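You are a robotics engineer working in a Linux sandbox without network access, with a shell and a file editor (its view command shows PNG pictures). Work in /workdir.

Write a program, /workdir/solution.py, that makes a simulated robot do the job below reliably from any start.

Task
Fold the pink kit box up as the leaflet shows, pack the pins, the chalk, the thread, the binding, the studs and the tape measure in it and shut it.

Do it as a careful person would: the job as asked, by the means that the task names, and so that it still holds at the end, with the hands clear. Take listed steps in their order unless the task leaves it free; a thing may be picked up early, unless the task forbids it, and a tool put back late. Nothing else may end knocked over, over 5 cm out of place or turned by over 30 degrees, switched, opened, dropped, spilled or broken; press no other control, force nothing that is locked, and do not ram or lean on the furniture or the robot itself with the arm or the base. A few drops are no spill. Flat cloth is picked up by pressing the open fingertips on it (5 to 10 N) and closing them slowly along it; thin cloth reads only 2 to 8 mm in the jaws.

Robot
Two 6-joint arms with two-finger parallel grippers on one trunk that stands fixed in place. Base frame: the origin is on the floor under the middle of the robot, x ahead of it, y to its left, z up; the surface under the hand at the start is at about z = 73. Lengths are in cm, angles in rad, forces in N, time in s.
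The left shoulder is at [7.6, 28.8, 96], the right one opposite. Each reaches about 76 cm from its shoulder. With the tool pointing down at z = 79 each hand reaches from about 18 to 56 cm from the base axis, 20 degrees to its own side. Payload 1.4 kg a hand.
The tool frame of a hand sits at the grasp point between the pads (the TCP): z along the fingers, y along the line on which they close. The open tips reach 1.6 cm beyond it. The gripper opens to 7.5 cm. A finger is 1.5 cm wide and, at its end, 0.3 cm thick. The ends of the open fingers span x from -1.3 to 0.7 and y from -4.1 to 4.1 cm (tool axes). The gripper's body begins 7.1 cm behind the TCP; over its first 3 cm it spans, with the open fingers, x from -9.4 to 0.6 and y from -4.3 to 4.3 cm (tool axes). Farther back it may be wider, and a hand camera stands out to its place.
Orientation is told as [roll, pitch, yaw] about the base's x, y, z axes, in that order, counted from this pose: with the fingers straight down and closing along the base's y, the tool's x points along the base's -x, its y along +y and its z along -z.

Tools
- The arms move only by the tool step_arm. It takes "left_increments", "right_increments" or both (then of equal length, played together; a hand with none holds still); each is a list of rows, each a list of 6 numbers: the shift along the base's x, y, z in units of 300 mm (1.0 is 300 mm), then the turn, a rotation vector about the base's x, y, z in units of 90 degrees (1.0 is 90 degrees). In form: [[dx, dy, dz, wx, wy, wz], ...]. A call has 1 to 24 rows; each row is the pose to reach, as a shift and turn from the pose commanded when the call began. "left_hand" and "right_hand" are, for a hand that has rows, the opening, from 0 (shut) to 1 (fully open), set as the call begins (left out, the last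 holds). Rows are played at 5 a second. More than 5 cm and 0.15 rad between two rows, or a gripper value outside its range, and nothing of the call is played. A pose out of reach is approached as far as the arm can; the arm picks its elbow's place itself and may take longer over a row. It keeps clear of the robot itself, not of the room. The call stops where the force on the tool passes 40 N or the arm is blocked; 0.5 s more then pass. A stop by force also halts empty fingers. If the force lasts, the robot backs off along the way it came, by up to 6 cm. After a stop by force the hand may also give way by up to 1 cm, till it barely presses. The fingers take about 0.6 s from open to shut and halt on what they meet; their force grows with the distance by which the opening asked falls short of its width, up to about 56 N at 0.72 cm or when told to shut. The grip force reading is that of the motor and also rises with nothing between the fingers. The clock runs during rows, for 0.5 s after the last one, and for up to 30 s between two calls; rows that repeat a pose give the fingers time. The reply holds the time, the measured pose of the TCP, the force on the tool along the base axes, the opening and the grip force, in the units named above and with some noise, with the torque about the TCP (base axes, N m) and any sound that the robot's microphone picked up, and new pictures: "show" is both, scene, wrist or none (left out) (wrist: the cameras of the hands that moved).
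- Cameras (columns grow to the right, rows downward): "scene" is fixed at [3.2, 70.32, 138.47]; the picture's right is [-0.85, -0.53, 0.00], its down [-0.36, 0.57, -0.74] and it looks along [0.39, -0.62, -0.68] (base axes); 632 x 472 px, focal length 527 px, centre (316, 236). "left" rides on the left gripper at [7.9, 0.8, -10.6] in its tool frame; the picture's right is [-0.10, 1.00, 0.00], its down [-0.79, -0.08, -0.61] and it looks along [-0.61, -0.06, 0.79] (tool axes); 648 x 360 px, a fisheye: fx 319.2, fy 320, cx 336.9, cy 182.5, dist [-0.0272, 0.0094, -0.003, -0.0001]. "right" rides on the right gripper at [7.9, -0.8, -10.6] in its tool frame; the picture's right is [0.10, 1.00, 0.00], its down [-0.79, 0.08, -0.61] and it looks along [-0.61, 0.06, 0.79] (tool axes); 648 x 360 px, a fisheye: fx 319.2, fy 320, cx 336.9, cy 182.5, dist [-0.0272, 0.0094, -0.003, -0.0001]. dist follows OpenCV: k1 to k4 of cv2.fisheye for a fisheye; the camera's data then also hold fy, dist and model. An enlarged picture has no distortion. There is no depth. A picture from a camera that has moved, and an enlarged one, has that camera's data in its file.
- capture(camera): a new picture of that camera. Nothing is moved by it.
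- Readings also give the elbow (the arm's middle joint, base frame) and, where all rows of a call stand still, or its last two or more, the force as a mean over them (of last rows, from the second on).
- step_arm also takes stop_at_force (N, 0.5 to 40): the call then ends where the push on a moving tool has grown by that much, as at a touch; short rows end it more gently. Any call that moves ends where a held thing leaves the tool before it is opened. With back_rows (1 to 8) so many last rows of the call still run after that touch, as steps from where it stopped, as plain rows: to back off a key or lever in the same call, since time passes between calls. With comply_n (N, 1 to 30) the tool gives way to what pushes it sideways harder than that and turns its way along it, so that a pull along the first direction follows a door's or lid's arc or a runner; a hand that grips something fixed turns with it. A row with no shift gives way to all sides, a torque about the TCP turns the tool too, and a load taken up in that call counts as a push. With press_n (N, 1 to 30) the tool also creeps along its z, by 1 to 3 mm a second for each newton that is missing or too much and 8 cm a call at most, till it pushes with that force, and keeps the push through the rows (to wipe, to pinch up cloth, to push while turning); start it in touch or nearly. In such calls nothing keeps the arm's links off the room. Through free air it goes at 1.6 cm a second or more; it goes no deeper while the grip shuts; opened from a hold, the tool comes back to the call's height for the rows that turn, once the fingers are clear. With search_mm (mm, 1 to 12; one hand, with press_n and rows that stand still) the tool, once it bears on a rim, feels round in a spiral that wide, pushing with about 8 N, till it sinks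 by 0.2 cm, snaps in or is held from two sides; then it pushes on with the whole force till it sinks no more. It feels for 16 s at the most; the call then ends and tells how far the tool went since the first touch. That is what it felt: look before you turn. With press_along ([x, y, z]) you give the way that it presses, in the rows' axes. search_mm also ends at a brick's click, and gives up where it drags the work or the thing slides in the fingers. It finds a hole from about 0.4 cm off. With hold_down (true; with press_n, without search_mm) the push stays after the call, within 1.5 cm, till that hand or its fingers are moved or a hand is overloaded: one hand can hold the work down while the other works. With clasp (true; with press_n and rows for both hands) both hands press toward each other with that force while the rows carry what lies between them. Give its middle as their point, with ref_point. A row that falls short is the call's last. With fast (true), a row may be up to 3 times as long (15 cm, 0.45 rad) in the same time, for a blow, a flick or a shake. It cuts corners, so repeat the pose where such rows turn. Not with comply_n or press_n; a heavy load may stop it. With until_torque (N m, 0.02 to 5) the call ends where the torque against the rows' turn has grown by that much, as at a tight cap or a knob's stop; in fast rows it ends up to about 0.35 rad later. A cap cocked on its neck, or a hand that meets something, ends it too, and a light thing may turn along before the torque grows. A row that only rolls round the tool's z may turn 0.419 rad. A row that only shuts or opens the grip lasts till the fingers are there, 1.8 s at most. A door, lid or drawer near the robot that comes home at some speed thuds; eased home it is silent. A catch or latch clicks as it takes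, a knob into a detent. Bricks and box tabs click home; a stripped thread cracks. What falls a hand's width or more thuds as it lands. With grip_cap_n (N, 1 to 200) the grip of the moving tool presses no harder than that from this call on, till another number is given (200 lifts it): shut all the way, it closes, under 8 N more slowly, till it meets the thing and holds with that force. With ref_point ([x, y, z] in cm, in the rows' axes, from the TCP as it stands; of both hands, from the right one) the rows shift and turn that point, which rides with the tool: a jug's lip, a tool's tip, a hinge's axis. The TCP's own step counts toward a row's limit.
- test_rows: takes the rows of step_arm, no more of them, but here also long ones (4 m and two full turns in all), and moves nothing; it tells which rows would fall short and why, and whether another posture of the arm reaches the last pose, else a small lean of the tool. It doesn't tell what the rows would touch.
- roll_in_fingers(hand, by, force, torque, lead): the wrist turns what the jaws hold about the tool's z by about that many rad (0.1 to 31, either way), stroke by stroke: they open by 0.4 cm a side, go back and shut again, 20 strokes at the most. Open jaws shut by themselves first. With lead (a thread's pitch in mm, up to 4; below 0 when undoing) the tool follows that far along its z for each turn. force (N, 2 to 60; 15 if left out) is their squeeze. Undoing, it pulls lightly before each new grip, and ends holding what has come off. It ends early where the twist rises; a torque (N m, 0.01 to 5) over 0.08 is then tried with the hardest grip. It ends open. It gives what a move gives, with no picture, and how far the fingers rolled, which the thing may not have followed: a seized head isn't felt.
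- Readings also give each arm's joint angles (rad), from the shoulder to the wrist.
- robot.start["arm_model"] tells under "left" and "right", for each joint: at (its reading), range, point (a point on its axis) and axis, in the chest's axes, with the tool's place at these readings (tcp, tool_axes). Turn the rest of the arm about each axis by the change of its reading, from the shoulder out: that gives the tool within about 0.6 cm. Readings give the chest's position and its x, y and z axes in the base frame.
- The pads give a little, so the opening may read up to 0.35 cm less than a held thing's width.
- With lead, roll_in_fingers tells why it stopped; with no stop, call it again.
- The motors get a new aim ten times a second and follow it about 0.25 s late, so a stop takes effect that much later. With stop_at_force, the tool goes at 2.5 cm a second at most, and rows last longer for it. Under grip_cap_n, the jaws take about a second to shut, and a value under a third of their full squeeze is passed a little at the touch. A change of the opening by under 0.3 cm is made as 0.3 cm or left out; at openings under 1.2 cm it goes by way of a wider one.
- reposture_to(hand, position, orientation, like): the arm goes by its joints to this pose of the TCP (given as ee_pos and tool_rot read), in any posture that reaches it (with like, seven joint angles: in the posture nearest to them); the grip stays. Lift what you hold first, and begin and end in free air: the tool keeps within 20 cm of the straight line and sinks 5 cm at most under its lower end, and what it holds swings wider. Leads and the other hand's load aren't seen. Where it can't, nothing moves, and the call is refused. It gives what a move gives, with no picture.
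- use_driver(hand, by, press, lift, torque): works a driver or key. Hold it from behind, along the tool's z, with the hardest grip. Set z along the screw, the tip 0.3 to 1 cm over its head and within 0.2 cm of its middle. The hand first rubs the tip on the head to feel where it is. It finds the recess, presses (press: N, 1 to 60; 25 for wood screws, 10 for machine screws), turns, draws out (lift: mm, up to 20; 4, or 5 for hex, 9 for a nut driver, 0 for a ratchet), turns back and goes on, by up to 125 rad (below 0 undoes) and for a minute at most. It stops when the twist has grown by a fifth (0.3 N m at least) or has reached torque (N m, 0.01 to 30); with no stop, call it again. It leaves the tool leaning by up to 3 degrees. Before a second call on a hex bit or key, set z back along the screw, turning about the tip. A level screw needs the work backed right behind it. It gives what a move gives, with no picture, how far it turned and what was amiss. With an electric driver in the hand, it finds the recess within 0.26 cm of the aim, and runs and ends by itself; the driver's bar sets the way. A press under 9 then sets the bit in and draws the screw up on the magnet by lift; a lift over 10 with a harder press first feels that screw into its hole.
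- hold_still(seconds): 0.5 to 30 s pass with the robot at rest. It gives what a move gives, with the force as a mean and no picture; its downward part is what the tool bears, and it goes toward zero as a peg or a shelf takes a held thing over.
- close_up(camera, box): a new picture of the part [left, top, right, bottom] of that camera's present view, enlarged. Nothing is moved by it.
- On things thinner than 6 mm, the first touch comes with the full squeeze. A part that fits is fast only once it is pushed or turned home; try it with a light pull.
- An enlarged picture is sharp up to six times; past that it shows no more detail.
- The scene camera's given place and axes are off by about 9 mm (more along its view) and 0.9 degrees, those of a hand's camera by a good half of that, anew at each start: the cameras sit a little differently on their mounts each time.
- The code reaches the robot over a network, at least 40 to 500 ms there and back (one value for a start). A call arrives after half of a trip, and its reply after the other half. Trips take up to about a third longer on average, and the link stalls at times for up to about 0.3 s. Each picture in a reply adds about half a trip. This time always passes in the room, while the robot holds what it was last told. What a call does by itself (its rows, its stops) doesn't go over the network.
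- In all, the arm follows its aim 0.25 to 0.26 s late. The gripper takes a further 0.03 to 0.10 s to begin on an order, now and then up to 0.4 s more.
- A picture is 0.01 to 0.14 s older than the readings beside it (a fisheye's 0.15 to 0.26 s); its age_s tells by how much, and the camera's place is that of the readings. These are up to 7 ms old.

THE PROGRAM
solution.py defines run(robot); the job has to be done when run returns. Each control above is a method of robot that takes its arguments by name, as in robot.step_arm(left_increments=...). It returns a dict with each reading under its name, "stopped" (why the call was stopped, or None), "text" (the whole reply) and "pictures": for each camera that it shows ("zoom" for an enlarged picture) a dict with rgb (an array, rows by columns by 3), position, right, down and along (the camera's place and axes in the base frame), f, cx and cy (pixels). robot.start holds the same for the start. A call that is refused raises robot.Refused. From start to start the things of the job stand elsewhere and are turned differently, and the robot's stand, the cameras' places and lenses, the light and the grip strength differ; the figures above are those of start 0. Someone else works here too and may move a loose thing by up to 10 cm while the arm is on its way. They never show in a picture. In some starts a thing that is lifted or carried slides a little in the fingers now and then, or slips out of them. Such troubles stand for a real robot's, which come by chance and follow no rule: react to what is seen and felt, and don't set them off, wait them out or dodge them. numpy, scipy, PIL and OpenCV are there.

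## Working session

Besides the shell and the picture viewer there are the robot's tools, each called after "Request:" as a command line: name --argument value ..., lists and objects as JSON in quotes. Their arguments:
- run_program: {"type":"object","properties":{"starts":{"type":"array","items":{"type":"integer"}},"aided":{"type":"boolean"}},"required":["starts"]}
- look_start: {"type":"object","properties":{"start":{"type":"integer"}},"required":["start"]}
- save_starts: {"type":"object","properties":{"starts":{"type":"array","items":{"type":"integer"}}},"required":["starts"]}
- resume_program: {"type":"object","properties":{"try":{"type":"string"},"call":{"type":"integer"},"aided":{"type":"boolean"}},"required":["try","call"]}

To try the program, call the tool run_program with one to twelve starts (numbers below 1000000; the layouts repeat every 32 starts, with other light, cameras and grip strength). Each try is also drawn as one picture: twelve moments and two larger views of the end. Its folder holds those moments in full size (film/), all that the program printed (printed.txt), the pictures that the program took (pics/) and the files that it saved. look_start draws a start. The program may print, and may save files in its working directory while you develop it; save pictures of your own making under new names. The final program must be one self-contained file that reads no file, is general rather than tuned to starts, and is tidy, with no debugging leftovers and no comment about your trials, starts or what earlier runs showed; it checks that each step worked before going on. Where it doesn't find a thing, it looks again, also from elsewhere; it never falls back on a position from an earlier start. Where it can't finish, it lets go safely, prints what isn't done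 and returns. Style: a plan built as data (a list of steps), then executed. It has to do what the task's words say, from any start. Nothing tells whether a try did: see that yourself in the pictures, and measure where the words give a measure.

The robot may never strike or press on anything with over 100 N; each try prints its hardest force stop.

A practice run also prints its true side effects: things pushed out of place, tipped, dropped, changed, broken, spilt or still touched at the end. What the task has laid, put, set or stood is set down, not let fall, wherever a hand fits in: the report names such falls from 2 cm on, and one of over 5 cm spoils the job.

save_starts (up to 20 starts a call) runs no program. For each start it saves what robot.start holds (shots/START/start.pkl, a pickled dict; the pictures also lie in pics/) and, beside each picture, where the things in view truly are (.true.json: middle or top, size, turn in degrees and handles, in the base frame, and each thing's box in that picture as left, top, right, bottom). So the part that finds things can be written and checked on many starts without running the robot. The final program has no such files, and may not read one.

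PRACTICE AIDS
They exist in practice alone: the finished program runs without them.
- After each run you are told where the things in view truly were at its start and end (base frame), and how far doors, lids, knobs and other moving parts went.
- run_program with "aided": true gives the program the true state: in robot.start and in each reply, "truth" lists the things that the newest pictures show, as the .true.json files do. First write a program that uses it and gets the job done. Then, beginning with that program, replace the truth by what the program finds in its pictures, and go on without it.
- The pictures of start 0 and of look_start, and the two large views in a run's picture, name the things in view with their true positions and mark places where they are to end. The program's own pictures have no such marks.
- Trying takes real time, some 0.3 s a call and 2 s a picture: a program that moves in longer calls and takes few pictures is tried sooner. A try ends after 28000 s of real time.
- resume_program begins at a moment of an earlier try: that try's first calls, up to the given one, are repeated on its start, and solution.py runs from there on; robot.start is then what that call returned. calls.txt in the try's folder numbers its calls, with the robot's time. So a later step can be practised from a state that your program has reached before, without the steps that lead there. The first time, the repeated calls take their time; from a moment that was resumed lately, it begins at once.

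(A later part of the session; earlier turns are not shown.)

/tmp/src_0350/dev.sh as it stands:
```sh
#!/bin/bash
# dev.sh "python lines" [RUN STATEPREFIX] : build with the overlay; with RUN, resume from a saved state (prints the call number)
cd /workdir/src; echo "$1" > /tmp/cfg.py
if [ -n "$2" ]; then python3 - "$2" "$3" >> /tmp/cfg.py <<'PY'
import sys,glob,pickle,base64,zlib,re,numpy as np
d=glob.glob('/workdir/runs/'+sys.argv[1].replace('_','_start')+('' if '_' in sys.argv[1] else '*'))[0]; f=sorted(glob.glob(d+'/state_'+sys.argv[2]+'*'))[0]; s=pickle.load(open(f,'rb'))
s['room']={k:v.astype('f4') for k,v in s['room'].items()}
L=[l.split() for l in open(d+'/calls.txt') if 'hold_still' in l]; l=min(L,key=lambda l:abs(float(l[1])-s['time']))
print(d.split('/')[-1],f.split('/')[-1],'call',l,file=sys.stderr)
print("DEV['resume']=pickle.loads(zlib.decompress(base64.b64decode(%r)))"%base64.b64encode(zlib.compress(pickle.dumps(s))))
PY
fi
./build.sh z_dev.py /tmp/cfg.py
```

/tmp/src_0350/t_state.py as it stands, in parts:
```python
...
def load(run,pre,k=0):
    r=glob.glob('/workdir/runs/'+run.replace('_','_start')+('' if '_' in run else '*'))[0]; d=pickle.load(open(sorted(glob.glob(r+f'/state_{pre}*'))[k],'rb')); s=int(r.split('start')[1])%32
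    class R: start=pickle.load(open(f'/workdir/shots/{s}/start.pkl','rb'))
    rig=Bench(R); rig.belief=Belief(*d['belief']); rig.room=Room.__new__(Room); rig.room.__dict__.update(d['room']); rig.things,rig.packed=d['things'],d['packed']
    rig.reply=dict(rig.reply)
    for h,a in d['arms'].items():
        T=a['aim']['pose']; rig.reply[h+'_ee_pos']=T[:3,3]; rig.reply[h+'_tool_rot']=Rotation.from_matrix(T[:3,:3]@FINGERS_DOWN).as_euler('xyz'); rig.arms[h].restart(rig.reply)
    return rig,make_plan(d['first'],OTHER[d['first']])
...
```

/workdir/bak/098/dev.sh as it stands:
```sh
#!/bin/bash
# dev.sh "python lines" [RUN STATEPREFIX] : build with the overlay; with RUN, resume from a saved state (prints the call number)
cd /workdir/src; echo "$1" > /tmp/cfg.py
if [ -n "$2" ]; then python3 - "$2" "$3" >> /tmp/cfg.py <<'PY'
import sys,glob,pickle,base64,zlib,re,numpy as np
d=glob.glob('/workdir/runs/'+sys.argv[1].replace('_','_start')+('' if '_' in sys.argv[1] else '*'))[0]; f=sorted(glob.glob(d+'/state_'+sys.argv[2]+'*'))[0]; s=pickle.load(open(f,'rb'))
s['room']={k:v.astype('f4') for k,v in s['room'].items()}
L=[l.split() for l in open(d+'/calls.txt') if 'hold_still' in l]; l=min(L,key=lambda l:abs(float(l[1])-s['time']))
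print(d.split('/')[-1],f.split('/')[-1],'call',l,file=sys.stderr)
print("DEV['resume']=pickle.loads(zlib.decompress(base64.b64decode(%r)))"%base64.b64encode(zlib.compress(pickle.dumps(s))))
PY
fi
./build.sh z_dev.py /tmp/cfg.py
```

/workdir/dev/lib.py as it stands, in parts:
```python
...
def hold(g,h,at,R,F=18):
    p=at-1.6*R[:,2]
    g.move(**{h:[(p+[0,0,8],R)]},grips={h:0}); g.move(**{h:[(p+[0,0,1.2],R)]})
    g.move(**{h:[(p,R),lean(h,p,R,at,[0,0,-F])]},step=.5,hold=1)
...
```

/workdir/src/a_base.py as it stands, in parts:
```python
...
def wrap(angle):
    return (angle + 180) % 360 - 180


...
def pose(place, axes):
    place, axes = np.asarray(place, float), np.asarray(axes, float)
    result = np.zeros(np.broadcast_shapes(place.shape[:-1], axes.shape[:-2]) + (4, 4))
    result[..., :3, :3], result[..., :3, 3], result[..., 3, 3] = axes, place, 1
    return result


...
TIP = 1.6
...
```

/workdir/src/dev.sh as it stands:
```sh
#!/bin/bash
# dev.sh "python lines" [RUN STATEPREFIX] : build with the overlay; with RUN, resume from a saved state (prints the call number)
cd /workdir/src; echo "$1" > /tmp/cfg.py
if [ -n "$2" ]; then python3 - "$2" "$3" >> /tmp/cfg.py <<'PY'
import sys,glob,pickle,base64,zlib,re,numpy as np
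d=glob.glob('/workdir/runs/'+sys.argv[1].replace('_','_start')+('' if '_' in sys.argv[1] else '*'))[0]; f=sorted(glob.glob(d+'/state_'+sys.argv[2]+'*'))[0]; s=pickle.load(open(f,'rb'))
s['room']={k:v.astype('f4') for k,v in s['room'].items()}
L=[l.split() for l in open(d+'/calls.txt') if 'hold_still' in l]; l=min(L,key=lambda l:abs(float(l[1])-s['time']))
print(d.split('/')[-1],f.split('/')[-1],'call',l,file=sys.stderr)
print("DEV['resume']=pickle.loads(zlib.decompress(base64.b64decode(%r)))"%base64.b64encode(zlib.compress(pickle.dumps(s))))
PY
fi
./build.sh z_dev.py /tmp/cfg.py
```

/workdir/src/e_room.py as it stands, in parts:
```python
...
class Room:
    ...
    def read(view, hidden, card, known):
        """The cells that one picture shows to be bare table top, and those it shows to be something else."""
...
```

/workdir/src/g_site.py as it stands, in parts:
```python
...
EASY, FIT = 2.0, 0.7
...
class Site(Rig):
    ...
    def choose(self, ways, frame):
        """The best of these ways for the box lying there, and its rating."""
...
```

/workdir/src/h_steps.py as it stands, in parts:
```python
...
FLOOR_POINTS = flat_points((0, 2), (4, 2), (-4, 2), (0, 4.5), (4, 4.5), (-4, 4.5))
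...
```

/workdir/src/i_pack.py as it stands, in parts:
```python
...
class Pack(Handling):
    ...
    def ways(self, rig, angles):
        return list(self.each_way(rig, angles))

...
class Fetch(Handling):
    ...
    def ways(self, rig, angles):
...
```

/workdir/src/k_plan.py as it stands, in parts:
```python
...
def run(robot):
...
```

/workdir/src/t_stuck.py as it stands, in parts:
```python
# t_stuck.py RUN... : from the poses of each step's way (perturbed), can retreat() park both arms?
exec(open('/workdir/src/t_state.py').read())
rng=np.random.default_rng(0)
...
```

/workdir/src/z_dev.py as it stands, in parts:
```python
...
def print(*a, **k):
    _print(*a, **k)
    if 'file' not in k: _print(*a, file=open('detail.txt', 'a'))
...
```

View /workdir/runs/127_start292/film.png

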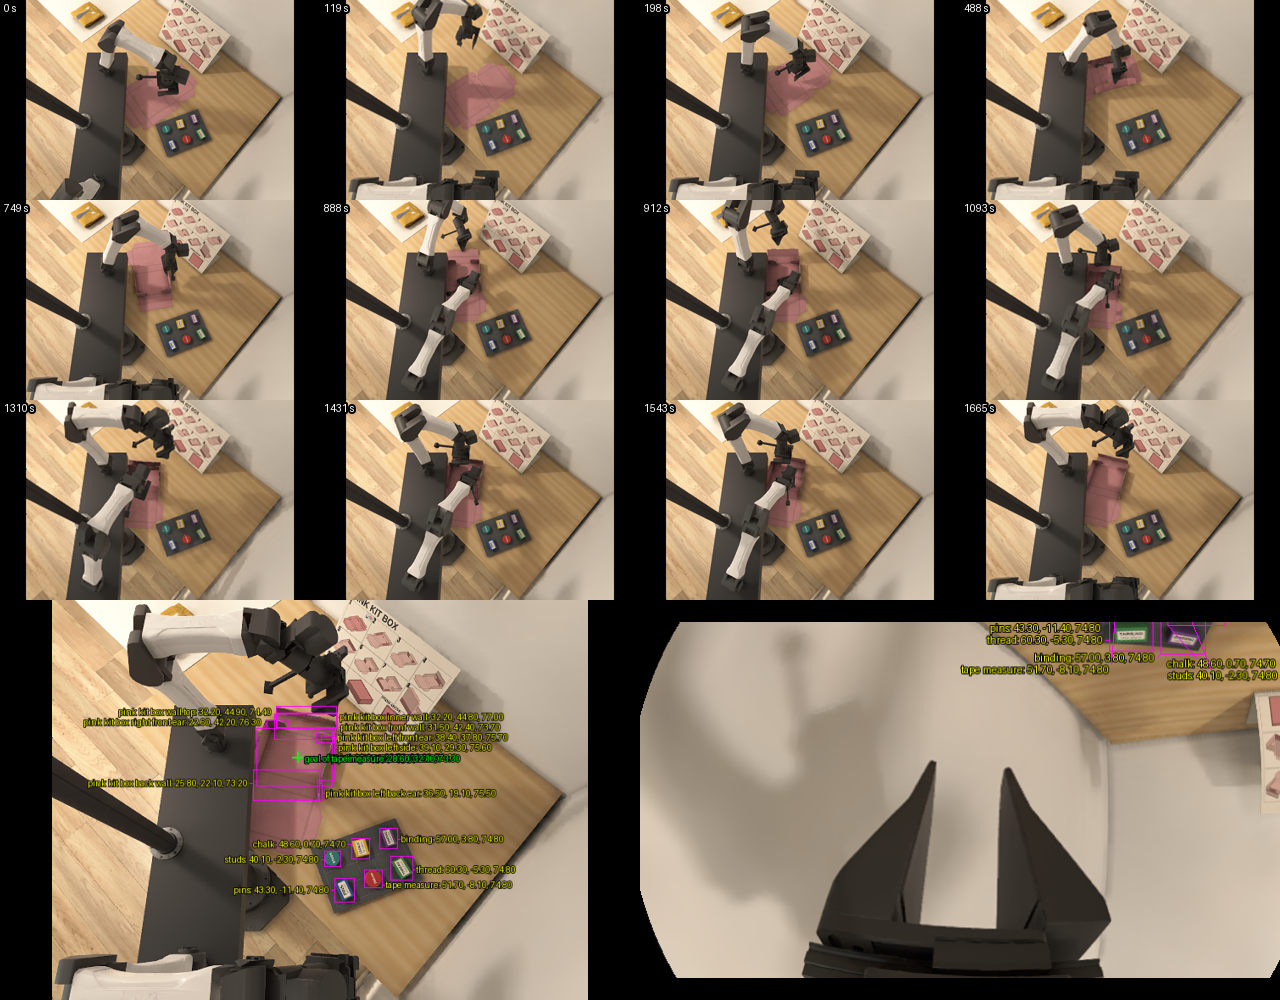

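```bash
cd /workdir && for s in 292 324 356 388 420 196; do echo "## $s"; grep " see " runs/127_start$s/detail.txt | sed -e 's/  */ /g' -e 's/\[ /[/' | awk '{ for(i=1;i<=NF;i++) if($i ~ /^e\[/){printf "%s:%s%s,%s ", $1,$3,substr($i,2),$(i+1)} }' | tr ' ' '\n' | awk 'NR<=14 || NR%5==0' | tr '\n' ' '; echo; done
```

```text
## 292
0:slr[1.1,1. 14:s[1.,1.1 25:r[1.2,0.5 32:r[1.4,0.4 42:r[1.4,0.4 48:r[1.4,0.4 67:l[1.1,0.4 70:l[1.2,0.3 74:l[1.2,0.4 79:l[1.2,0.4 90:l[1.1,0.5 97:l[1.2,0.4 111:ls[1.1,0.4 123:ls[1.1,0.4 138:ls[1.1,0.4 198:ls[1.,0.5 261:l[1.1,0.4 352:l[0.9,0.6 454:l[0.8,0.5 544:l[0.9,0.5 650:l[0.8,0.5 749:ls[0.9,0.4 810:l[0.8,0.6 883:l[0.9,0.4 1071:r[1.2,0.3 1318:llrrs[1.,0.2 1457:l[0.7,0.4 
## 324
0:slr[0.7,1.1 16:s[0.7,1.1 24:r[0.9,0.5 32:r[1.2,0.4 44:r[1.2,0.5 50:r[1.3,0.5 68:l[1.,0.5 72:l[1.1,0.3 76:l[1.2,0.5 84:l[1.2,0.5 95:l[1.1,0.4 104:l[1.2,0.4 121:l[1.1,0.3 134:ls[0.9,0.5 138:l[0.9,0.4 202:l[0.7,0.4 267:l[0.9,0.3 333:l[0.8,0.4 465:l[1.1,0.1 566:l[0.8,0.5 626:l[0.8,0.5 701:l[0.8,0.3 799:r[0.8,0.4 915:r[1.,0.3 1019:l[1.1,0.3 1095:l[0.9,0.3 1171:l[1.,0.3 1309:l[1.,0.3 1399:ls[1.,0.4 1526:ls[1.,0.6 1667:lrs[1.2,0.4 1824:lrs[1.2,0.3 
## 356
0:slr[0.6,0.5 13:s[0.6,0.4 25:r[0.9,0.5 32:r[0.8,0.4 40:r[0.8,0.4 46:r[1.,0.6 63:l[0.9,0.5 66:l[1.,0.4 70:l[1.1,0.6 77:l[1.1,0.5 87:l[1.,0.5 95:l[1.1,0.4 112:l[1.,0.3 124:ls[0.8,0.4 127:l[0.8,0.3 183:l[0.6,0.3 249:l[0.8,0.6 339:l[0.6,0.5 430:r[0.7,0.5 535:r[0.7,0.5 638:l[1.,0.4 704:l[0.7,0.4 780:r[0.8,0.3 883:lr[0.8,0.2 965:l[0.8,0.1 1077:l[0.9,0.4 1221:ls[1.,0.6 1337:lrs[1.1,0.4 
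## 388
0:slr[1.2,-0.2 16:s[1.1,-0.2 23:r[1.6,-0.2 32:r[1.6,-0.4 40:r[1.6,-0.3 47:r[1.7,-0.2 65:l[1.3,-0.2 69:l[1.3,-0.3 74:l[1.3,-0. 81:l[1.3,-0. 92:l[1.4,-0.1 101:l[1.4,-0. 120:l[1.3,-0.2 133:ls[1.3,-0.1 138:l[1.3,-0.2 206:l[1.2,-0.2 310:l[1.2,0.1 388:l[1.2,0.1 482:l[1.3,0.1 600:l[1.3,0.1 722:l[1.3,0. 806:l[1.2,0. 878:l[1.2,0.2 963:l[1.3,0. 
## 420
0:slr[1.,1. 18:s[0.9,1. 26:r[1.1,0.5 33:r[1.4,0.4 44:r[1.4,0.5 50:r[1.4,0.5 67:l[1.1,0.4 70:l[1.2,0.3 74:l[1.3,0.5 81:l[1.3,0.5 92:l[1.2,0.5 100:l[1.2,0.4 119:l[1.2,0.4 130:ls[1.,0.5 134:l[1.,0.4 191:l[0.8,0.5 250:l[0.9,0.4 356:ls[0.9,0.6 412:l[0.8,0.7 480:l[0.8,0.8 535:l[0.9,0.6 674:ls[0.8,0.7 764:lr[0.8,0.6 872:lr[0.9,0.6 948:l[1.1,0.5 1030:l[1.,0.6 1157:l[1.2,0.3 1275:l[1.3,0.5 
## 196
0:slr[0.8,0.1 14:s[0.8,0.2 21:r[1.,0.3 29:r[0.9,0.3 37:r[1.,0.3 43:r[1.2,0.5 59:l[0.9,0.4 63:l[1.1,0.3 67:l[1.1,0.5 75:l[1.1,0.5 86:l[1.1,0.4 93:l[1.2,0.4 109:l[1.1,0.2 120:ls[0.9,0.3 124:l[0.9,0.2 185:l[0.7,0.3 252:l[1.,0.1 348:l[0.7,0.4 406:l[0.6,0.3 500:l[0.9,0.5 615:l[0.8,0.6 720:ls[1.,0.4 783:l[1.,0.5 856:ls[1.,0.4 1010:l[1.1,0.3 1176:l[0.9,0.3 1287:ls[1.2,0.6 1419:r[1.1,0.4 
```

```bash
cd /workdir && for s in 324 356 388 420 196; do echo "## $s"; awk '/== 7 /{on=1} on' runs/127_start$s/detail.txt | grep -E "==|STOP|perf:1890|hold:1509|see lr|While|click|slide|see l " | sed -e 's/  */ /g' -e 's/the force on the tool passed its limit/F/' -e 's/(the readings.*//' -e 's/hold:1509.*r: F/hold F/' | cut -c1-215; done
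```

```text
## 324
1194 == 7 raising the front wall ([-3.5, -13.6], 1, 0) 0.8
1224 * hold F[ 4 0 11] w0.0 loc[3.2 5.2 0.2] off[ 0.2 0.2 -0.1]
1232 see l 0.89 (29,35,-129) e[1. 0.4 1. ]
1251 * perf:1890 [0.2 0.6] -136.0 11 bw=3 fw=12 wt=12 iw=85 l: F[ 0 -14 -12] w0.26 loc[ -3.3 -11.5 7.2] off[-1. -2.7 -1.3] r: F[ 4 2 16] w0.0 loc[3.3 4.9 1.3] off[0.1 0.6 1. ]
1280 see lr 0.83 !iw33/103 (30,35,-132) e[1.1 0.3 0.8] fw=0/5 iw=14/49
1293 slide ('right side', 10) [ 30.3 34.6 227.8] [ 34.3 28.6 365.8]
1309 see l 0.93 (30,35,-132) e[1. 0.3 0.7] iw=14/49
1336 == 6 lifting the inner wall ([-3.5, -13.6], -1, 0) 2.0
1345 see l 0.78 (34,29,6) e[1. 0.5 0.1] fw=21/5 iw=27/49
1364 see l 0.87 MENDED (34,28,6) e[1. 0.4 0.2] fw=2/3 iw=55/55
1369 slide ('right side', 0) [ 33.9 28.4 366.2] [ 31.9 26.4 402.2]
1381 see l 0.85 (34,28,6) e[1.1 0.5 0.3]
1402 == 7 raising the front wall ([3.5, -13.6], -1, 0) 2.0
1424 * hold F[ 0 0 14] w0.0 loc[-3.3 1.5 0.1] off[-0.3 -0.1 -0.1]
1431 see l 0.92 (32,26,42) e[ 1. 0.3 -0.3]
1450 * perf:1890 [-0.8 0.6] 42.0 bw=0 fw=88 wt=-2 iw=15 l: F[ 2 -5 -1] w0.23 loc[ 4.7 -8.1 7.4] off[ 0.4 0.2 -0.3] r: F[-1 0 13] w0.0 loc[-3.3 1.4 0.1] off[-0.2 0. -0.2]
1478 see lr 0.85 !lw13/29 (32,27,42) e[1. 0.3 0.4] fw=49/50 iw=28/30
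1484 slide ('right side', 0) [ 32.1 26.6 402.4] [ 36.1 22.6 402.4]
1508 see l 0.83 !lfe11/24 (32,27,43) e[1.1 0.5 0.6]
1526 slide ('right side', 0) [ 35.8 22.8 402.4] [ 35.8 24.8 426.4]
1538 see l 0.86 (36,23,42) e[1. 0.6 0.3] wt=29/-1 iw=-2/30
1560 == 8 locking the inner wall ([-5.0, -8.2], -1, 0) 0.9
1587 see l 0.78 !rfe1/11 (36,25,66) e[1.1 0.4 0.5] wt=29/-1 iw=-3/30
1667 see lrs 0.94 (36,25,65) e[1.2 0.4 0.4] wt=42/40 iw=73/74
1673 slide ('right side', 0) [ 35.8 24.7 425.4] [ 35.8 24.7 431.4]
1694 see l 0.87 !lfe3/13 (36,25,65) e[1.2 0.5 0.4]
1715 == 8 locking the inner wall ([-5.0, -8.2], -1, 0) 0.9
1742 see l 0.99 (36,25,70) e[1.1 0.3 0.5]
1824 see lrs 0.95 (36,25,70) e[1.2 0.3 0.3] fw=54/52
1830 == 8 locking the inner wall ([-5.0, -8.2], -1, 0) 0.8
1852 see l 0.99 (36,25,70) e[1.1 0.3 0.3]
1922 ['heard: click, click']
1931 see lrs 0.94 (36,25,70) e[1.1 0.3 0.4] fw=90/89 wt=80/87 iw=100/92 lfe=87/90
## 356
767 == 7 raising the front wall ([-3.5, -13.6], 1, 0) 1.4
788 * hold F[ 4 3 13] w0.0 loc[3.2 5. 0.3] off[ 0.1 0.1 -0. ]
793 see l 0.94 (26,35,-145) e[0.9 0.3 1.2] iw=25/24
805 * perf:1890 [-0.4 0.4] -158.0 13 fw=18 wt=12 bw=4 iw=75 l: F[ -2 -20 -10] w0.4 loc[ -2.7 -12.3 7.2] off[-2.3 -3. -0.9] r: F[ 4 3 17] w0.0 loc[3.2 4.7 1.6] off[-0.2 -0.2 1.3]
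826 see lr 0.90 (26,36,-147) e[ 0.9 -0. 2.1] fw=9/5 iw=34/44
830 == 7 raising the front wall ([0.0, -13.6], 1, 0) 1.3
845 * hold F[-1 0 12] w0.0 loc[ 3.1 5.1 -0.1] off[-0. 0.1 -0.4]
850 see l 0.95 (26,36,-148) e[0.9 0.1 1.2] iw=38/44
862 * perf:1890 [-0.7 0.1] -161.0 7 fw=39 wt=5 bw=6 iw=55 l: F[ -7 -18 -6] w0.42 loc[ -0.2 -11.1 7.8] off[-3.4 -2.7 -0.1] r: F[-1 1 11] w0.0 loc[3.1 5.1 0.6] off[-0.5 -0.2 0.2]
883 see lr 0.92 (26,36,-153) e[0.8 0.2 1.2] fw=20/20 iw=44/44
889 == 7 raising the front wall ([0.0, -13.6], 1, 0) 1.2
906 * hold F[ 0 1 13] w0.0 loc[3.3 5.1 0.3] off[0.1 0.2 0.1]
910 see l 0.94 (26,36,-153) e[0.7 0.2 1.2]
922 * perf:1890 [-0.5 0.2] -162.0 7 fw=51 wt=3 bw=6 iw=43 l: F[ -5 -18 -8] w0.34 loc[ -0.3 -10.6 7.5] off[-2.5 -2.3 -0.4] r: F[ 2 2 14] w0.0 loc[3.5 4.8 1. ] off[-0.3 -0.2 0.7]
944 see lr 0.94 (26,37,-154) e[ 0.9 -0. 1.4] fw=27/28
948 == 7 raising the front wall ([0.0, -13.6], 1, 0) 1.1
961 * hold F[-1 -1 12] w0.0 loc[3.1 5.1 0.3] off[-0. 0.1 0. ]
965 see l 0.97 (26,37,-154) e[0.8 0.1 1.2]
978 * perf:1890 [-0.1 0.2] -161.0 6 fw=57 wt=1 bw=6 iw=37 l: F[ -4 -16 -10] w0.32 loc[ -0.3 -10.2 7.3] off[-1.6 -2. -0.6] r: F[ 1 1 13] w0.0 loc[3.2 4.9 0.9] off[-0.3 0. 0.6]
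999 see lr 0.97 (26,37,-155) e[1. 0. 1.4] fw=30/32 iw=41/39
1003 slide ('left side', 0) [ 25.6 37.4 565.4] [ 33.6 25.4 397.4]
1028 see l 0.80 !rfe4/16 (26,37,-155) e[0.9 0.1 1.4]
1051 == 7 raising the front wall ([3.5, -13.6], -1, 0) 2.0
1073 * hold F[ 0 1 14] w0.0 loc[-3.3 4. 0.3] off[-0.1 -0.1 0. ]
1077 see l 0.92 (33,25,37) e[0.9 0.4 1. ]
1089 * perf:1890 [-0.6 0.7] 39.0 5 fw=86 wt=-3 bw=5 iw=11 l: F[ 3 -5 -5] w0.22 loc[ 4.2 -8. 7.1] off[ 0.5 0.5 -0.6] r: F[ 0 0 13] w0.0 loc[-3.2 4. 0.6] off[0.1 0.1 0.3]
1109 STOP None ['right hand out of reach, approached as far as the arm can: row 6 (row 6: the arm would meet the other arm; short by 2.0 cm and 0.0 rad)']
While raising the front wall: the arm fell short
1175 slide ('right side', 0) [ 33.1 25.6 397.3] [ 33.1 29.6 439.3]
1184 see l 0.88 (33,26,37) e[1. 0.6 1.1]
1198 slide ('right side', 0) [ 33. 29.4 438.3] [ 35. 21.4 408.3]
1205 see l 0.86 (33,29,78) e[0.9 0.4 0. ]
1221 slide ('right side', 0) [ 34.8 21.6 407.9] [ 34.8 25.6 437.9]
1227 see l 0.87 (35,22,48) e[1. 0.6 0.8]
1244 == 8 locking the inner wall ([-5.0, -8.2], -1, 0) 1.2
1269 see l 0.94 (35,25,77) e[1.1 0.3 1. ]
1329 ['heard: click, click']
1337 see lrs 0.87 !rw13/28 (35,26,77) e[1.1 0.4 0.9] fw=90/89 wt=80/87 iw=100/92 lfe=88/90
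## 388
932 == 7 raising the front wall ([3.5, -13.6], 1, -20) 1.3
956 * hold F[ 0 1 12] w0.0 loc[-1.2 4.7 0.1] off[ 0. 0.2 -0.2]
963 see l 0.85 (28,34,174) e[1.3 0. 0.5]
984 * perf:1890 [1.3 0.1] 174.0 bw=0 fw=90 wt=-2 iw=12 l: F[ 0 -6 -1] w0.23 loc[ 2.2 -7.5 8.1] off[-0. 0.3 -0.2] r: F[ 0 1 12] w0.0 loc[-1.2 4.7 0.1] off[ 0. 0.3 -0.2]
1015 see lr 0.91 (28,34,174) e[ 1.3 -0. 0.4] fw=51/52? iw=20/21
1022 == 8 locking the inner wall ([5.0, -8.2], 1, 0) 1.0
1045 see l 0.98 (28,34,174) e[ 1.3 -0.1 0.4]
1069 STOP stopped in row 3 (left hand): the held thing left the tool; the commanded pose is now the measured one []
1086 ['heard: click, click']
1095 see lrs 0.97 (28,34,174) e[ 1.2 -0.1 0.4] fw=90/89 wt=80/86 iw=100/94 rs=91/89
## 420
1002 == 7 raising the front wall ([-3.5, -13.6], 1, 0) 1.0
1024 * hold F[ 0 0 13] w0.0 loc[3. 5. 0.3] off[ 0.3 0.2 -0. ]
1030 see l 0.83 (30,35,-133) e[1. 0.6 1.2]
1044 * perf:1890 [0.3 1. ] -141.0 10 bw=3 fw=18 wt=12 iw=78 l: F[ -2 -12 -8] w0.29 loc[ -3.4 -11.6 7.5] off[-1.2 -2.2 -1. ] r: F[ 4 3 16] w0.0 loc[3.1 4.7 1.2] off[0. 0.8 1. ]
1067 see lr 0.89 (33,34,-135) e[1.4 0.4 1. ] fw=4/4 iw=41/44
1090 slide ('left side', 0) [ 33.3 34.3 -135. ] [ 33.3 34.3 -141. ]
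1111 see l 0.82 (33,34,-135) e[1.4 0.4 1. ]
1128 == 7 raising the front wall ([-3.5, -13.6], 1, 0) 1.0
1152 * hold F[ 0 0 11] w0.0 loc[3. 5.2 0. ] off[ 0.2 0.2 -0.3]
1157 see l 0.81 !lfe13/29 (33,34,-141) e[1.2 0.3 0.3]
1171 * perf:1890 [0.7 0.2] -144.0 1 bw=2 fw=84 wt=-2 iw=18 l: F[ 0 -5 0] w0.24 loc[-4.5 -7.8 7.5] off[-0.7 0.3 -0.3] r: F[ 2 1 12] w0.0 loc[3. 5.1 0.1] off[ 0.1 0.7 -0.2]
1194 see lr 0.91 (33,34,-142) e[0.9 0.4 1.3] fw=49/47 iw=26/30
1199 slide ('left side', 0) [ 33.1 34.1 -141.7] [ 35.1 32.1 -273.7]
1219 see l 0.86 (33,34,-142) e[1.1 0.4 1. ]
1243 == 8 locking the inner wall ([-5.0, -8.2], -1, 0) 1.2
1275 see l 0.84 (35,32,87) e[1.3 0.5 0.6] iw=33/34
1288 STOP stopped in row 4 (left hand): the held thing left the tool; the commanded pose is now the measured one []
1353 see lrs 0.92 !rfe5/23 (35,32,87) e[1.2 0.5 0.6] fw=52/52 wt=41/40 iw=73/74
1360 == 8 locking the inner wall ([5.0, -8.2], 1, 0) 1.0
1386 see l 0.82 !f3/12 !bw6/13 (35,32,87) e[1.2 0.6 0.7]
1419 ['heard: click, click']
1428 see lrs 0.86 !lf1/25 (35,32,87) e[1.2 0.5 0.4] fw=90/89 wt=80/86 iw=100/93 lfe=88/90
## 196
863 == 7 raising the front wall ([0.0, -13.6], 1, 0) 0.7
890 * hold F[ 2 0 11] w0.0 loc[3.4 5.1 0.1] off[ 0.3 0.1 -0.1]
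896 see l 0.83 !lfe5/16 (28,37,-133) e[1. 0.3 0.4]
913 STOP stopped in row 12 (left hand): F at 41 N 
915 * perf:1890 [ 0.2 -0.5] -136.0 7 bw=2 iw=76 wt=10 fw=10 l: F[ 1 -1 -5] w0.22 loc[ -0.2 -12.7 5.7] off[0. 0.1 0. ] r: F[ 4 1 10] w0.0 loc[3.4 5.3 0.9] off[-0.2 0.1 0.6]
While raising the front wall: stopped in row 12 (left hand): F at 41 N 
983 == 7 raising the front wall ([0.0, -13.6], 1, 0) 0.7
1003 * hold F[-1 0 10] w0.0 loc[ 3.3 5.1 -0.1] off[ 0.3 0.1 -0.4]
1010 see l 0.86 (29,37,-134) e[1.1 0.3 0.7] fw=12/4 iw=27/41
1026 STOP stopped in row 12 (left hand): F at 44 N 
1028 * perf:1890 [ 0.4 -0.8] -140.0 13 bw=3 iw=90 wt=9 fw=4 l: F[-2 -1 -5] w0.22 loc[ -0.1 -12.6 5.1] off[0.1 0.1 0. ] r: F[2 0 8] w0.0 loc[3.1 5.4 1.4] off[-0. -0. 1.1]
While raising the front wall: stopped in row 12 (left hand): F at 44 N 
1113 slide ('left side', 0) [ 29.8 36.2 221.9] [ 29.8 34.2 167.9]
1127 see l 0.78 !rfe5/21 (30,36,-138) e[1.1 0.4 1.1] iw=43/50
1150 == 7 raising the front wall ([0.0, -13.6], 1, 0) 1.0
1171 * hold F[ 0 -2 12] w0.0 loc[3. 4.1 0.2] off[-0.1 -0. -0.1]
1176 see l 0.87 (30,34,168) e[0.9 0.3 1.2] iw=47/50 rfe=87/86
1192 * perf:1890 [0.8 0.7] 167.0 bw=0 iw=14 wt=-2 fw=89 l: F[-3 -5 -2] w0.22 loc[-0.8 -8.3 7.5] off[-0.3 0.1 -0.3] r: F[ 0 1 12] w0.0 loc[3.1 4. 0.3] off[-0.1 0.1 -0. ]
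1217 see lr 0.90 (30,34,168) e[0.9 0.3 0.5] fw=50/51 iw=26/26 lfe=87/88 rfe=89/90
1222 slide ('left side', 0) [ 29.6 34.1 167.5] [33.6 24.1 71.5]
1243 see l 0.84 (30,34,167) e[1. 0.2 0.4]
1262 slide ('right side', 0) [33.1 24.3 72. ] [35.1 20.3 48. ]
1270 see l 0.91 (33,24,72) e[1. 0.5 0.9]
1290 == 8 locking the inner wall ([-5.0, -8.2], -1, 0) 0.8
1308 STOP None ["right hand out of reach, approached as far as the arm can: row 14 (row 14: the arm would meet the robot's body; short by 0.5 cm and 0.017 rad)"]
While locking the inner wall: the arm fell short
1380 slide ('right side', 0) [34.9 20.1 48.2] [ 32.9 30.1 102.2]
1387 see l 0.87 !lfe10/21 (35,20,48) e[1.1 0.5 0.9]
1408 == 8 locking the inner wall ([5.0, -8.2], 1, 0) 2.0
1434 see l 0.92 (33,30,102) e[1. 0.5 1. ]
1466 ['heard: click, click']
1474 see lrs 0.90 MENDED !wt13/36 (33,30,102) e[1.1 0.5 0.2] fw=90/89 wt=89/85 iw=99/94
```

```bash
cd /workdir; src/dev.sh "DEV.update(trace=[8],hands=['left','right'],once=1,cams=('scene','left','right'),only=('front wall','inner','top','back wall'))" 127_292 08_0; cat src/t_state.py
```

```text
2814 ../solution.py
# load(run, prefix) -> offline rig at a saved state
import pickle,time,sys,glob
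exec(''.join(open(f).read() for f in sorted(glob.glob('/workdir/src/[a-k]_*.py'))))
np.set_printoptions(precision=2,suppress=True,linewidth=200)
def load(run,pre,k=0):
    r=glob.glob('/workdir/runs/'+run.replace('_','_start')+('' if '_' in run else '*'))[0]; d=pickle.load(open(sorted(glob.glob(r+f'/state_{pre}*'))[k],'rb')); s=int(r.split('start')[1])%32
    class R: start=pickle.load(open(f'/workdir/shots/{s}/start.pkl','rb'))
    rig=Bench(R); rig.belief=Belief(*d['belief']); rig.room=Room.__new__(Room); rig.room.__dict__.update(d['room']); rig.things,rig.packed=d['things'],d['packed']
    rig.reply=dict(rig.reply)
    for h,a in d['arms'].items():
        T=a['aim']['pose']; rig.reply[h+'_ee_pos']=T[:3,3]; rig.reply[h+'_tool_rot']=Rotation.from_matrix(T[:3,:3]@FINGERS_DOWN).as_euler('xyz'); rig.arms[h].restart(rig.reply)
    return rig,make_plan(d['first'],OTHER[d['first']])
def explain(rig,way,frame=None):
    frame=rig.frame if frame is None else frame
    for h in HANDS:
        for a in getattr(way,h):
            a=a.within(frame); e=rig.belief.x[SLOT[h]]; q=joints(h,a.pose)-e[:6]; c=a.command(h)-e[:6]; rm=lambda q:np.minimum(q-LIMITS[0],LIMITS[1]-q)
            print(h,a.pose[:3,3].round(0),'room',rm(q).min().round(2),'j',rm(q).argmin()+1,'cmd',rm(c).min().round(2),'j',rm(c).argmin()+1,'trunk',trunk_gap(h,a.pose).round(1),'room',rig.room_gap(balls(h,a.pose),BALLS[:,3]).round(1),'lean',norm(chain(h,c+e[:6])[0][:3,3]-a.pose[:3,3]).round(1))
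    if len(way.hold): print('stance',rig.find_stance(way,rig.belief.angles,frame)[0])127_start292 state_08_0918.6.pkl call ['412', '918.6', 's', 'hold_still']
```

Request:
resume_program --try "127_start292" --call 412 --aided true

```text
start 292: the program ran to its end; ended at 1072 s after 133 calls; force stops 6, the hardest at 43 N; side effects: none; picture: runs/128_start292/film.png
truly, at the start (base frame, cm): pink kit box middle [30.0, 17.3, 73.1], turned -55.0 degrees; pins middle [43.3, -11.4, 74.8], turned 114.0 degrees; pink kit box inside top [30.1, 17.4, 73.3], turned -55.0 degrees; chalk middle [48.6, 0.7, 74.7], turned 104.0 degrees; thread middle [60.3, -5.3, 74.8], turned 118.0 degrees; binding middle [57.0, 3.8, 74.8], turned 107.0 degrees; studs middle [40.1, -2.3, 74.8], turned 110.0 degrees; tape measure middle [51.7, -8.1, 74.8], turned 110.0 degrees; pink kit box back wall middle [38.7, 23.3, 73.1], turned to -0.0 degrees (shut 90.0, open 0.0); pink kit box right side middle [37.4, 6.5, 73.1], turned to 0.0 degrees (shut 90.0, open 0.0); pink kit box right back ear middle [46.0, 12.5, 73.1], turned to 0.0 degrees (shut 90.0, open 0.0); pink kit box front wall middle [21.2, 11.3, 73.1], turned to -0.0 degrees (shut 90.0, open 0.0); pink kit box right front ear middle [28.5, 0.4, 73.1], turned to -0.0 degrees (shut 90.0, open 0.0); pink kit box lid middle [47.0, 29.0, 73.1], turned to 0.0 degrees (shut 90.0, open 0.0); pink kit box wall top middle [19.0, 9.7, 73.1], turned to -0.0 degrees (shut 90.0, open 0.0); pink kit box left side middle [22.6, 28.1, 73.1], turned to 0.0 degrees (shut 90.0, open 0.0)
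truly, at the end (base frame, cm): pink kit box middle [26.1, 31.3, 73.1], turned 173.0 degrees; pins middle [43.3, -11.4, 74.8], turned 114.0 degrees; pink kit box inside top [26.1, 31.1, 73.3], turned 173.0 degrees; chalk middle [48.6, 0.7, 74.7], turned 104.0 degrees; thread middle [60.3, -5.3, 74.8], turned 118.0 degrees; binding middle [57.0, 3.8, 74.8], turned 107.0 degrees; studs middle [40.1, -2.3, 74.8], turned 110.0 degrees; tape measure middle [51.7, -8.1, 74.8], turned 110.0 degrees; pink kit box inner wall middle [27.3, 40.8, 80.3], turned to 22.6 degrees (shut 90.0, open 0.0); pink kit box right side middle [14.7, 32.6, 75.4], turned to 69.6 degrees (shut 90.0, open 0.0); pink kit box right front ear middle [18.3, 40.0, 76.4], turned to 92.6 degrees (shut 90.0, open 0.0); pink kit box wall top middle [27.4, 41.6, 77.8], turned to 26.1 degrees (shut 90.0, open 0.0); pink kit box back wall middle [24.9, 20.8, 73.2], turned to 0.0 degrees (shut 90.0, open 0.0); pink kit box front wall middle [27.2, 40.5, 75.3], turned to 62.3 degrees (shut 90.0, open 0.0); pink kit box right back ear middle [13.2, 22.2, 75.3], turned to -6.1 degrees (shut 90.0, open 0.0); pink kit box left side middle [37.5, 29.9, 75.4], turned to 69.6 degrees (shut 90.0, open 0.0)
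truly, parts that move: pink kit box back wall turns from 90 (shut) to 0 (open) degrees: -0 at the start, -1.8 to 0.3 on the way, 0 at the end; pink kit box right side turns from 90 (shut) to 0 (open) degrees: 0 at the start, 0 to 143.7 on the way, 69.6 at the end; pink kit box right back ear turns from 90 (shut) to 0 (open) degrees: 0 at the start, -17.6 to 0.2 on the way, -6.1 at the end; pink kit box front wall turns from 90 (shut) to 0 (open) degrees: -0 at the start, -0.4 to 108.1 on the way, 62.3 at the end; pink kit box right front ear turns from 90 (shut) to 0 (open) degrees: -0 at the start, -17.2 to 154.6 on the way, 92.6 at the end; pink kit box lid turns from 90 (shut) to 0 (open) degrees: 0 at the start, -0.1 to 1.6 on the way, -0 at the end; pink kit box wall top turns from 90 (shut) to 0 (open) degrees: -0 at the start, -0.6 to 50.5 on the way, 26.1 at the end; pink kit box left side turns from 90 (shut) to 0 (open) degrees: 0 at the start, 0 to 144.3 on the way, 69.6 at the end
stopped
cpu 41
```

```bash
cd /workdir && cp bak/final_123.py solution.py; sed -e 's/  */ /g' -e 's/the force on the tool passed its limit/F/' -e 's/(the readings.*//' runs/128_start292/detail.txt | cut -c1-220 | head -30
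```

```text
921 == 8 locking the inner wall ([5.0, -8.2], 1, 0) 0.9
929 see r 0.88 (27,35,-179) e[0.8 0.5 0.2]
931 * hold:1507 [0.8 0.5] -179.0 bw=0 fw=44 l: F[ 0 -1 -1] w3.01 loc[-15.1 5.3 33.8] off[0.1 0.1 0.4] r: F[1 1 0] w0.0 loc[3.3 4.1 1.9] off[ 0.1 0.1 -0.1]
937 * hold:1509 [0.8 0.5] -179.0 bw=0 fw=44 l: F[ 1 -1 0] w3.01 loc[-15.1 5.3 33.8] off[0.1 0.1 0.4] r: F[ 3 6 12] w0.0 loc[2.6 3.6 0.2] off[-0.5 -0.4 -0.1]
941 see l 0.98 (27,35,-179) e[0.9 0.5 0.3]
943 * perf:1944 [0.9 0.4] -179.0 bw=0 fw=44 wt=1 iw=21 l: F[1 1 1] w3.91 loc[ 4.3 -18. 7.1] off[ 0.1 -0. -0.1] r: F[ 2 2 11] w0.0 loc[2.7 3.5 0.2] off[-0.4 -0.5 -0.1]
948 * perf:1946 [0.9 0.4] -179.0 bw=0 fw=67 wt=9 iw=38 l: F[ 2 -9 12] w3.81 loc[ 3. -12.3 6. ] off[-1.3 -3.8 1. ] r: F[ 1 1 11] w0.0 loc[2.7 3.5 0.2] off[-0.4 -0.5 -0.1]
950 * perf:1946 [0.9 0.4] -179.0 bw=0 fw=65 wt=11 iw=41 l: F[ 3 -7 16] w3.32 loc[ 2.8 -12.5 5.2] off[-1.5 -4.2 1.3] r: F[ 1 1 10] w0.0 loc[2.7 3.5 0.2] off[-0.4 -0.5 -0.1]
952 * perf:1946 [0.9 0.4] -179.0 bw=0 fw=64 wt=12 iw=43 l: F[ 0 -7 16] w2.64 loc[ 2.4 -12.5 4.4] off[-1.8 -4.2 1.3] r: F[ 1 1 10] w0.0 loc[2.7 3.5 0.2] off[-0.4 -0.5 -0.1]
954 * perf:1946 [0.9 0.4] -180.0 bw=0 fw=62 wt=12 iw=46 l: F[ 0 -7 15] w1.83 loc[ 2.5 -12.6 3.4] off[-2. -4.1 1.1] r: F[ 0 1 10] w0.0 loc[2.7 3.6 0.2] off[-0.4 -0.5 -0.1]
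956 * perf:1946 [0.9 0.4] -180.0 bw=0 fw=63 wt=11 iw=46 l: F[ 0 -7 12] w0.96 loc[ 2.4 -12.1 3. ] off[-2. -3.6 0.9] r: F[ 1 1 10] w0.0 loc[2.7 3.6 0.2] off[-0.4 -0.5 -0.1]
958 * perf:1947 [0.9 0.4] -180.0 bw=0 fw=64 wt=11 iw=45 l: F[ 0 -5 10] w0.0 loc[ 2.4 -11.5 2.8] off[-2. -3. 0.7] r: F[ 1 1 11] w0.0 loc[2.7 3.6 0.2] off[-0.4 -0.5 -0.1]
960 * perf:1948 [0.9 0.4] -180.0 bw=0 fw=64 wt=11 iw=46 l: F[ 1 -8 11] w1.21 loc[ 2.4 -12.3 3. ] off[-2. -3.8 0.8] r: F[ 1 0 11] w0.0 loc[2.7 3.6 0.2] off[-0.4 -0.5 -0.1]
962 * perf:1949 [0.8 0.6] 178.0 bw=0 fw=91 wt=11 iw=38 l: F[ 5 -5 11] w1.24 loc[ 3.6 -9.9 3.5] off[-1.2 -1.5 0.9] r: F[-1 -1 10] w0.0 loc[2.7 3.5 0.2] off[-0.4 -0.5 -0.1]
967 * perf:1953 [0.8 0.6] 178.0 bw=0 fw=92 wt=34 iw=38 l: F[-1 -5 36] w1.24 loc[ 3.9 -9.9 2.8] off[-0.9 -1.5 1.3] r: F[ 0 1 11] w0.0 loc[2.7 3.5 0.2] off[-0.4 -0.4 -0.1]
970 * perf:1953 [0.8 0.6] 178.0 bw=0 fw=91 wt=39 iw=39 l: F[-2 -3 35] w0.0 loc[ 3.9 -9.3 2.7] off[-0.9 -0.9 1.2] r: F[ 1 0 12] w0.0 loc[2.7 3.5 0.2] off[-0.4 -0.4 -0.1]
973 * perf:1953 [0.8 0.6] 178.0 bw=0 fw=92 wt=41 iw=37 l: F[-3 -5 37] w1.15 loc[ 3.9 -9.9 2.8] off[-0.9 -1.5 1.3] r: F[ 1 1 10] w0.0 loc[2.7 3.5 0.2] off[-0.4 -0.4 -0.1]
977 * perf:1953 [0.8 0.6] 178.0 bw=0 fw=91 wt=42 iw=37 l: F[-3 -3 36] w0.0 loc[ 4. -9.3 2.7] off[-0.8 -0.9 1.2] r: F[ 2 0 11] w0.0 loc[2.7 3.5 0.2] off[-0.4 -0.4 -0.1]
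978 STOP stopped in row 2 (left hand): F at 43 N 
981 * perf:1953 [0.8 0.7] 178.0 bw=0 fw=91 wt=36 iw=31 l: F[-1 -1 5] w1.18 loc[ 3.6 -10.5 3.4] off[-0. -0. -0.] r: F[ 0 -2 10] w0.0 loc[2.8 3.7 0.2] off[-0.3 -0.1 -0. ]
984 STOP stopped in row 14 (left hand): F at 43 N 
987 * perf:1953 [0.8 0.9] 178.0 bw=0 fw=90 wt=32 iw=29 l: F[-2 -2 4] w0.0 loc[ 3.7 -9.9 3.3] off[-0. 0. -0.] r: F[-1 -3 9] w0.0 loc[2.7 3.6 0.2] off[-0.3 -0. -0. ]
990 STOP stopped in row 12 (left hand): F at 42 N 
993 * perf:1953 [0.8 1.2] 178.0 bw=0 fw=92 wt=32 iw=29 l: F[-1 -2 4] w1.18 loc[ 3.8 -10.4 3.3] off[-0. -0. -0.] r: F[-2 -2 10] w0.0 loc[2.7 3.3 0.3] off[-0.3 -0.1 0. ]
996 STOP stopped in row 13 (left hand): F at 43 N 
999 * perf:1953 [0.9 1.6] 177.0 bw=0 fw=89 wt=30 iw=26 l: F[-2 -2 5] w0.0 loc[ 3.8 -9.9 3. ] off[-0. -0. -0.] r: F[-3 -6 11] w0.0 loc[2.6 2.7 0.3] off[-0.3 -0.3 -0. ]
1002 STOP stopped in row 12 (left hand): F at 43 N 
1005 * perf:1953 [0.9 1.9] 177.0 bw=0 fw=92 wt=30 iw=26 l: F[-1 -2 4] w1.18 loc[ 3.9 -10.3 2.9] off[-0. -0. -0.] r: F[ 1 0 10] w0.0 loc[2.5 2.5 0.2] off[-0.4 -0.2 -0.1]
1010 * perf:1953 [0.9 2. ] 177.0 bw=0 fw=94 wt=49 iw=36 l: F[-2 -7 29] w0.0 loc[ 4.5 -9.9 0.2] off[-0.3 -0.4 -1.3] r: F[ 1 1 11] w0.0 loc[2.6 2.4 0.2] off[-0.4 -0.2 -0.1]
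1014 * perf:1953 [0.9 2.1] 177.0 bw=0 fw=99 wt=45 iw=30 l: F[ 0 -7 28] w1.08 loc[ 4.5 -10.3 0.1] off[-0.3 -0.6 -1.4] r: F[ 0 1 11] w0.0 loc[2.6 2.4 0.2] off[-0.3 -0.1 -0.1]
```

```bash
cd /workdir/src && cat > /tmp/st.py <<'E'
exec(open('/workdir/src/t_state.py').read())
import os
from multiprocessing import Pool
def one(run):
    out=run
    for pre,i in (('07',7),('08',8)):
        try:
            rig,plan=load(run,pre,-1 if False else 0)
            fs=sorted(glob.glob('/workdir/runs/'+run.replace('_','_start')+f'/state_{pre}*'))
            r,w=rig.choose(plan[i].ways(rig,rig.belief.angles),rig.frame)
            if r<FIT and len(fs)>1:
                rig,plan=load(run,pre,1); r,w=rig.choose(plan[i].ways(rig,rig.belief.angles),rig.frame)
            p=(w.stance.pose@[0,0,TIP,1])[:2]
            r2,w2=rig.choose([replace(x,hold=FLOOR_POINTS[:3]) for x in plan[i].ways(rig,rig.belief.angles)],rig.frame)
            s=rig.belief.spot
            out+=f' | ({s[0]:.0f},{s[1]:.0f},{wrap(s[2]):.0f}) r{r:.1f} hold({p[0]:.0f},{p[1]:.1f}) front r{r2:.1f}'
        except Exception as e: out+=f' | {type(e).__name__}'
    return out
runs=[os.path.basename(d).replace('_start','_') for d in sorted(glob.glob('/workdir/runs/12[0-2]_start*')+glob.glob('/workdir/runs/127_start*'))]
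with Pool(4) as p:
    for o in p.imap(one,runs): print(o)
E
time python3 /tmp/st.py
```

```text
120_145 | (38,27,-177) r1.3 hold(4,4.5) front r1.0 | (39,27,-177) r1.2 hold(4,4.5) front r0.3
120_147 | (35,34,-167) r0.8 hold(4,4.5) front r0.0 | (35,34,-167) r0.7 hold(4,4.5) front r0.0
120_153 | (39,22,179) r1.5 hold(0,4.5) front r1.0 | (39,22,179) r1.1 hold(4,4.5) front r0.6
120_154 | (40,31,-175) r0.8 hold(4,4.5) front r0.0 | (40,31,-176) r0.8 hold(4,4.5) front r0.0
120_155 | (38,28,177) r1.4 hold(4,4.5) front r0.9 | (38,28,177) r1.2 hold(4,4.5) front r0.2
120_156 | (39,29,178) r1.3 hold(4,4.5) front r0.7 | (39,29,177) r1.2 hold(4,4.5) front r0.2
120_157 | (39,29,-179) r1.4 hold(4,4.5) front r0.8 | (39,29,-179) r1.1 hold(4,4.5) front r0.2
120_158 | (37,29,177) r1.2 hold(4,4.5) front r0.6 | (37,29,176) r1.1 hold(4,4.5) front r0.2
120_159 | (38,29,177) r1.3 hold(4,4.5) front r0.8 | (38,29,177) r1.2 hold(4,4.5) front r0.2
120_160 | (40,25,-174) r1.4 hold(4,4.5) front r1.5 | (40,25,-174) r1.2 hold(4,4.5) front r0.4
120_162 | (31,35,-158) r0.8 hold(4,4.5) front r0.0 | (31,35,-159) r0.7 hold(4,4.5) front r0.0
120_164 | (29,34,172) r1.0 hold(0,4.5) front r0.1 | (35,24,64) r0.9 hold(-0,4.5) front r0.4
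121_153 | (38,28,179) r1.5 hold(4,4.5) front r0.9 | (38,27,178) r1.2 hold(4,4.5) front r0.3
121_161 | (36,25,173) r1.5 hold(-0,4.5) front r1.1 | (36,25,173) r1.2 hold(-4,4.5) front r0.6
121_163 | (44,21,-134) r1.7 hold(4,4.5) front r1.7 | (31,35,-164) r0.6 hold(4,4.5) front r0.0
121_164 | (30,36,-129) r0.6 hold(4,4.5) front r0.2 | (33,31,83) r0.5 hold(-4,4.5) front r0.2
121_165 | (38,30,-178) r1.2 hold(4,4.5) front r0.6 | (39,30,-178) r1.0 hold(4,4.5) front r0.2
121_166 | (36,30,-170) r1.4 hold(4,4.5) front r0.9 | (36,30,-170) r1.2 hold(4,4.5) front r0.3
121_167 | (40,15,-137) r0.3 hold(4,4.5) front r0.3 | (42,15,-143) r1.6 hold(4,4.5) front r0.8
121_168 | (38,26,174) r1.3 hold(4,4.5) front r1.0 | (38,26,174) r1.1 hold(4,4.5) front r0.3
121_169 | (39,25,178) r1.6 hold(-0,4.5) front r1.0 | (39,25,178) r1.2 hold(4,4.5) front r0.5
121_170 | (34,35,-170) r0.6 hold(4,4.5) front r0.0 | (35,35,-170) r0.4 hold(4,4.5) front r0.0
121_194 | (33,30,166) r0.7 hold(-4,4.5) front r0.6 | (33,30,166) r1.1 hold(-4,4.5) front r0.2
121_196 | (30,36,-129) r0.2 hold(4,4.5) front r0.0 | (29,34,173) r0.7 hold(0,4.5) front r0.0
122_163 | (46,21,-134) r1.7 hold(4,4.5) front r1.7 | (42,17,-116) r1.0 hold(-0,4.5) front r0.5
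122_164 | (27,35,179) r0.8 hold(0,4.5) front r0.0 | (27,35,179) r0.9 hold(4,4.5) front r0.2
122_171 | (35,34,-172) r0.7 hold(4,4.5) front r0.0 | (35,34,-173) r0.8 hold(4,4.5) front r0.0
122_172 | (38,27,174) r1.2 hold(4,4.5) front r0.9 | (38,27,173) r1.1 hold(4,4.5) front r0.3
122_173 | (39,28,-179) r1.4 hold(4,4.5) front r0.9 | (39,28,-179) r1.2 hold(4,4.5) front r0.3
122_174 | (37,25,169) r1.5 hold(0,4.5) front r1.1 | (37,25,169) r1.1 hold(4,4.5) front r0.5
122_175 | (35,30,-170) r1.4 hold(4,4.5) front r1.0 | (35,30,-170) r1.2 hold(4,4.5) front r0.3
122_176 | (37,26,169) r1.2 hold(-0,4.5) front r1.0 | (37,26,168) r1.1 hold(4,4.5) front r0.5
122_177 | (35,26,-173) r1.9 hold(4,4.5) front r1.4 | (35,25,-174) r1.2 hold(4,4.5) front r0.5
122_178 | (36,27,177) r1.4 hold(4,4.5) front r1.0 | (37,27,176) r1.1 hold(4,4.5) front r0.5
122_179 | (30,31,173) r1.3 hold(-4,4.5) front r0.7 | (30,30,174) r1.0 hold(-0,4.5) front r0.4
122_228 | (28,35,177) r0.8 hold(0,4.5) front r0.0 | (28,35,177) r0.8 hold(0,4.5) front r0.0
127_196 | (28,37,-133) r0.1 hold(4,4.5) front r0.0 | (35,20,48) r0.8 hold(0,4.5) front r0.5
127_292 | (27,35,-178) r0.9 hold(4,4.5) front r0.0 | (27,35,-178) r0.9 hold(4,4.5) front r0.0
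127_324 | (29,35,-129) r0.7 hold(4,4.5) front r0.6 | (36,25,66) r0.8 hold(-0,4.5) front r0.4
127_356 | (26,35,-145) r1.3 hold(4,4.5) front r0.2 | (35,26,77) r0.8 hold(-4,2.0) front r0.8
127_388 | (28,34,174) r1.0 hold(-0,4.5) front r0.2 | (28,34,174) r0.8 hold(-0,4.5) front r0.0
127_420 | (30,35,-133) r0.9 hold(4,4.5) front r0.2 | (35,32,87) r0.8 hold(-4,4.5) front r0.0
real	0m16.903s
user	0m32.096s
sys	0m0.542s
```

```bash
cd /workdir && for r in "127_324 1249 1252" "127_356 803 806" "127_388 982 985"; do set -- $r; ./pc $1 0 9999 | tr '|' '\n' | awk -v a=$2 -v b=$3 -v r=$1 '$3>=a && $3<=b {print r, $0}'; done
```

```text
127_324  548_scene c500 1251.2 
127_324  549_left c501 1251.8 
127_356  395_scene c354 805.5 
127_356  396_left c355 805.6 
127_356  397_right c356 805.8 
127_388  419_scene c377 984.8 
```

```bash
cd /workdir/runs && N=3 S=600 ../pz 127_start324/pics/548_scene.png 127_start324/pics/549_left.png 127_start324/pics/550_right.png 127_start356/pics/395_scene.png 127_start356/pics/396_left.png 127_start356/pics/397_right.png
```

```text
(no output)
```

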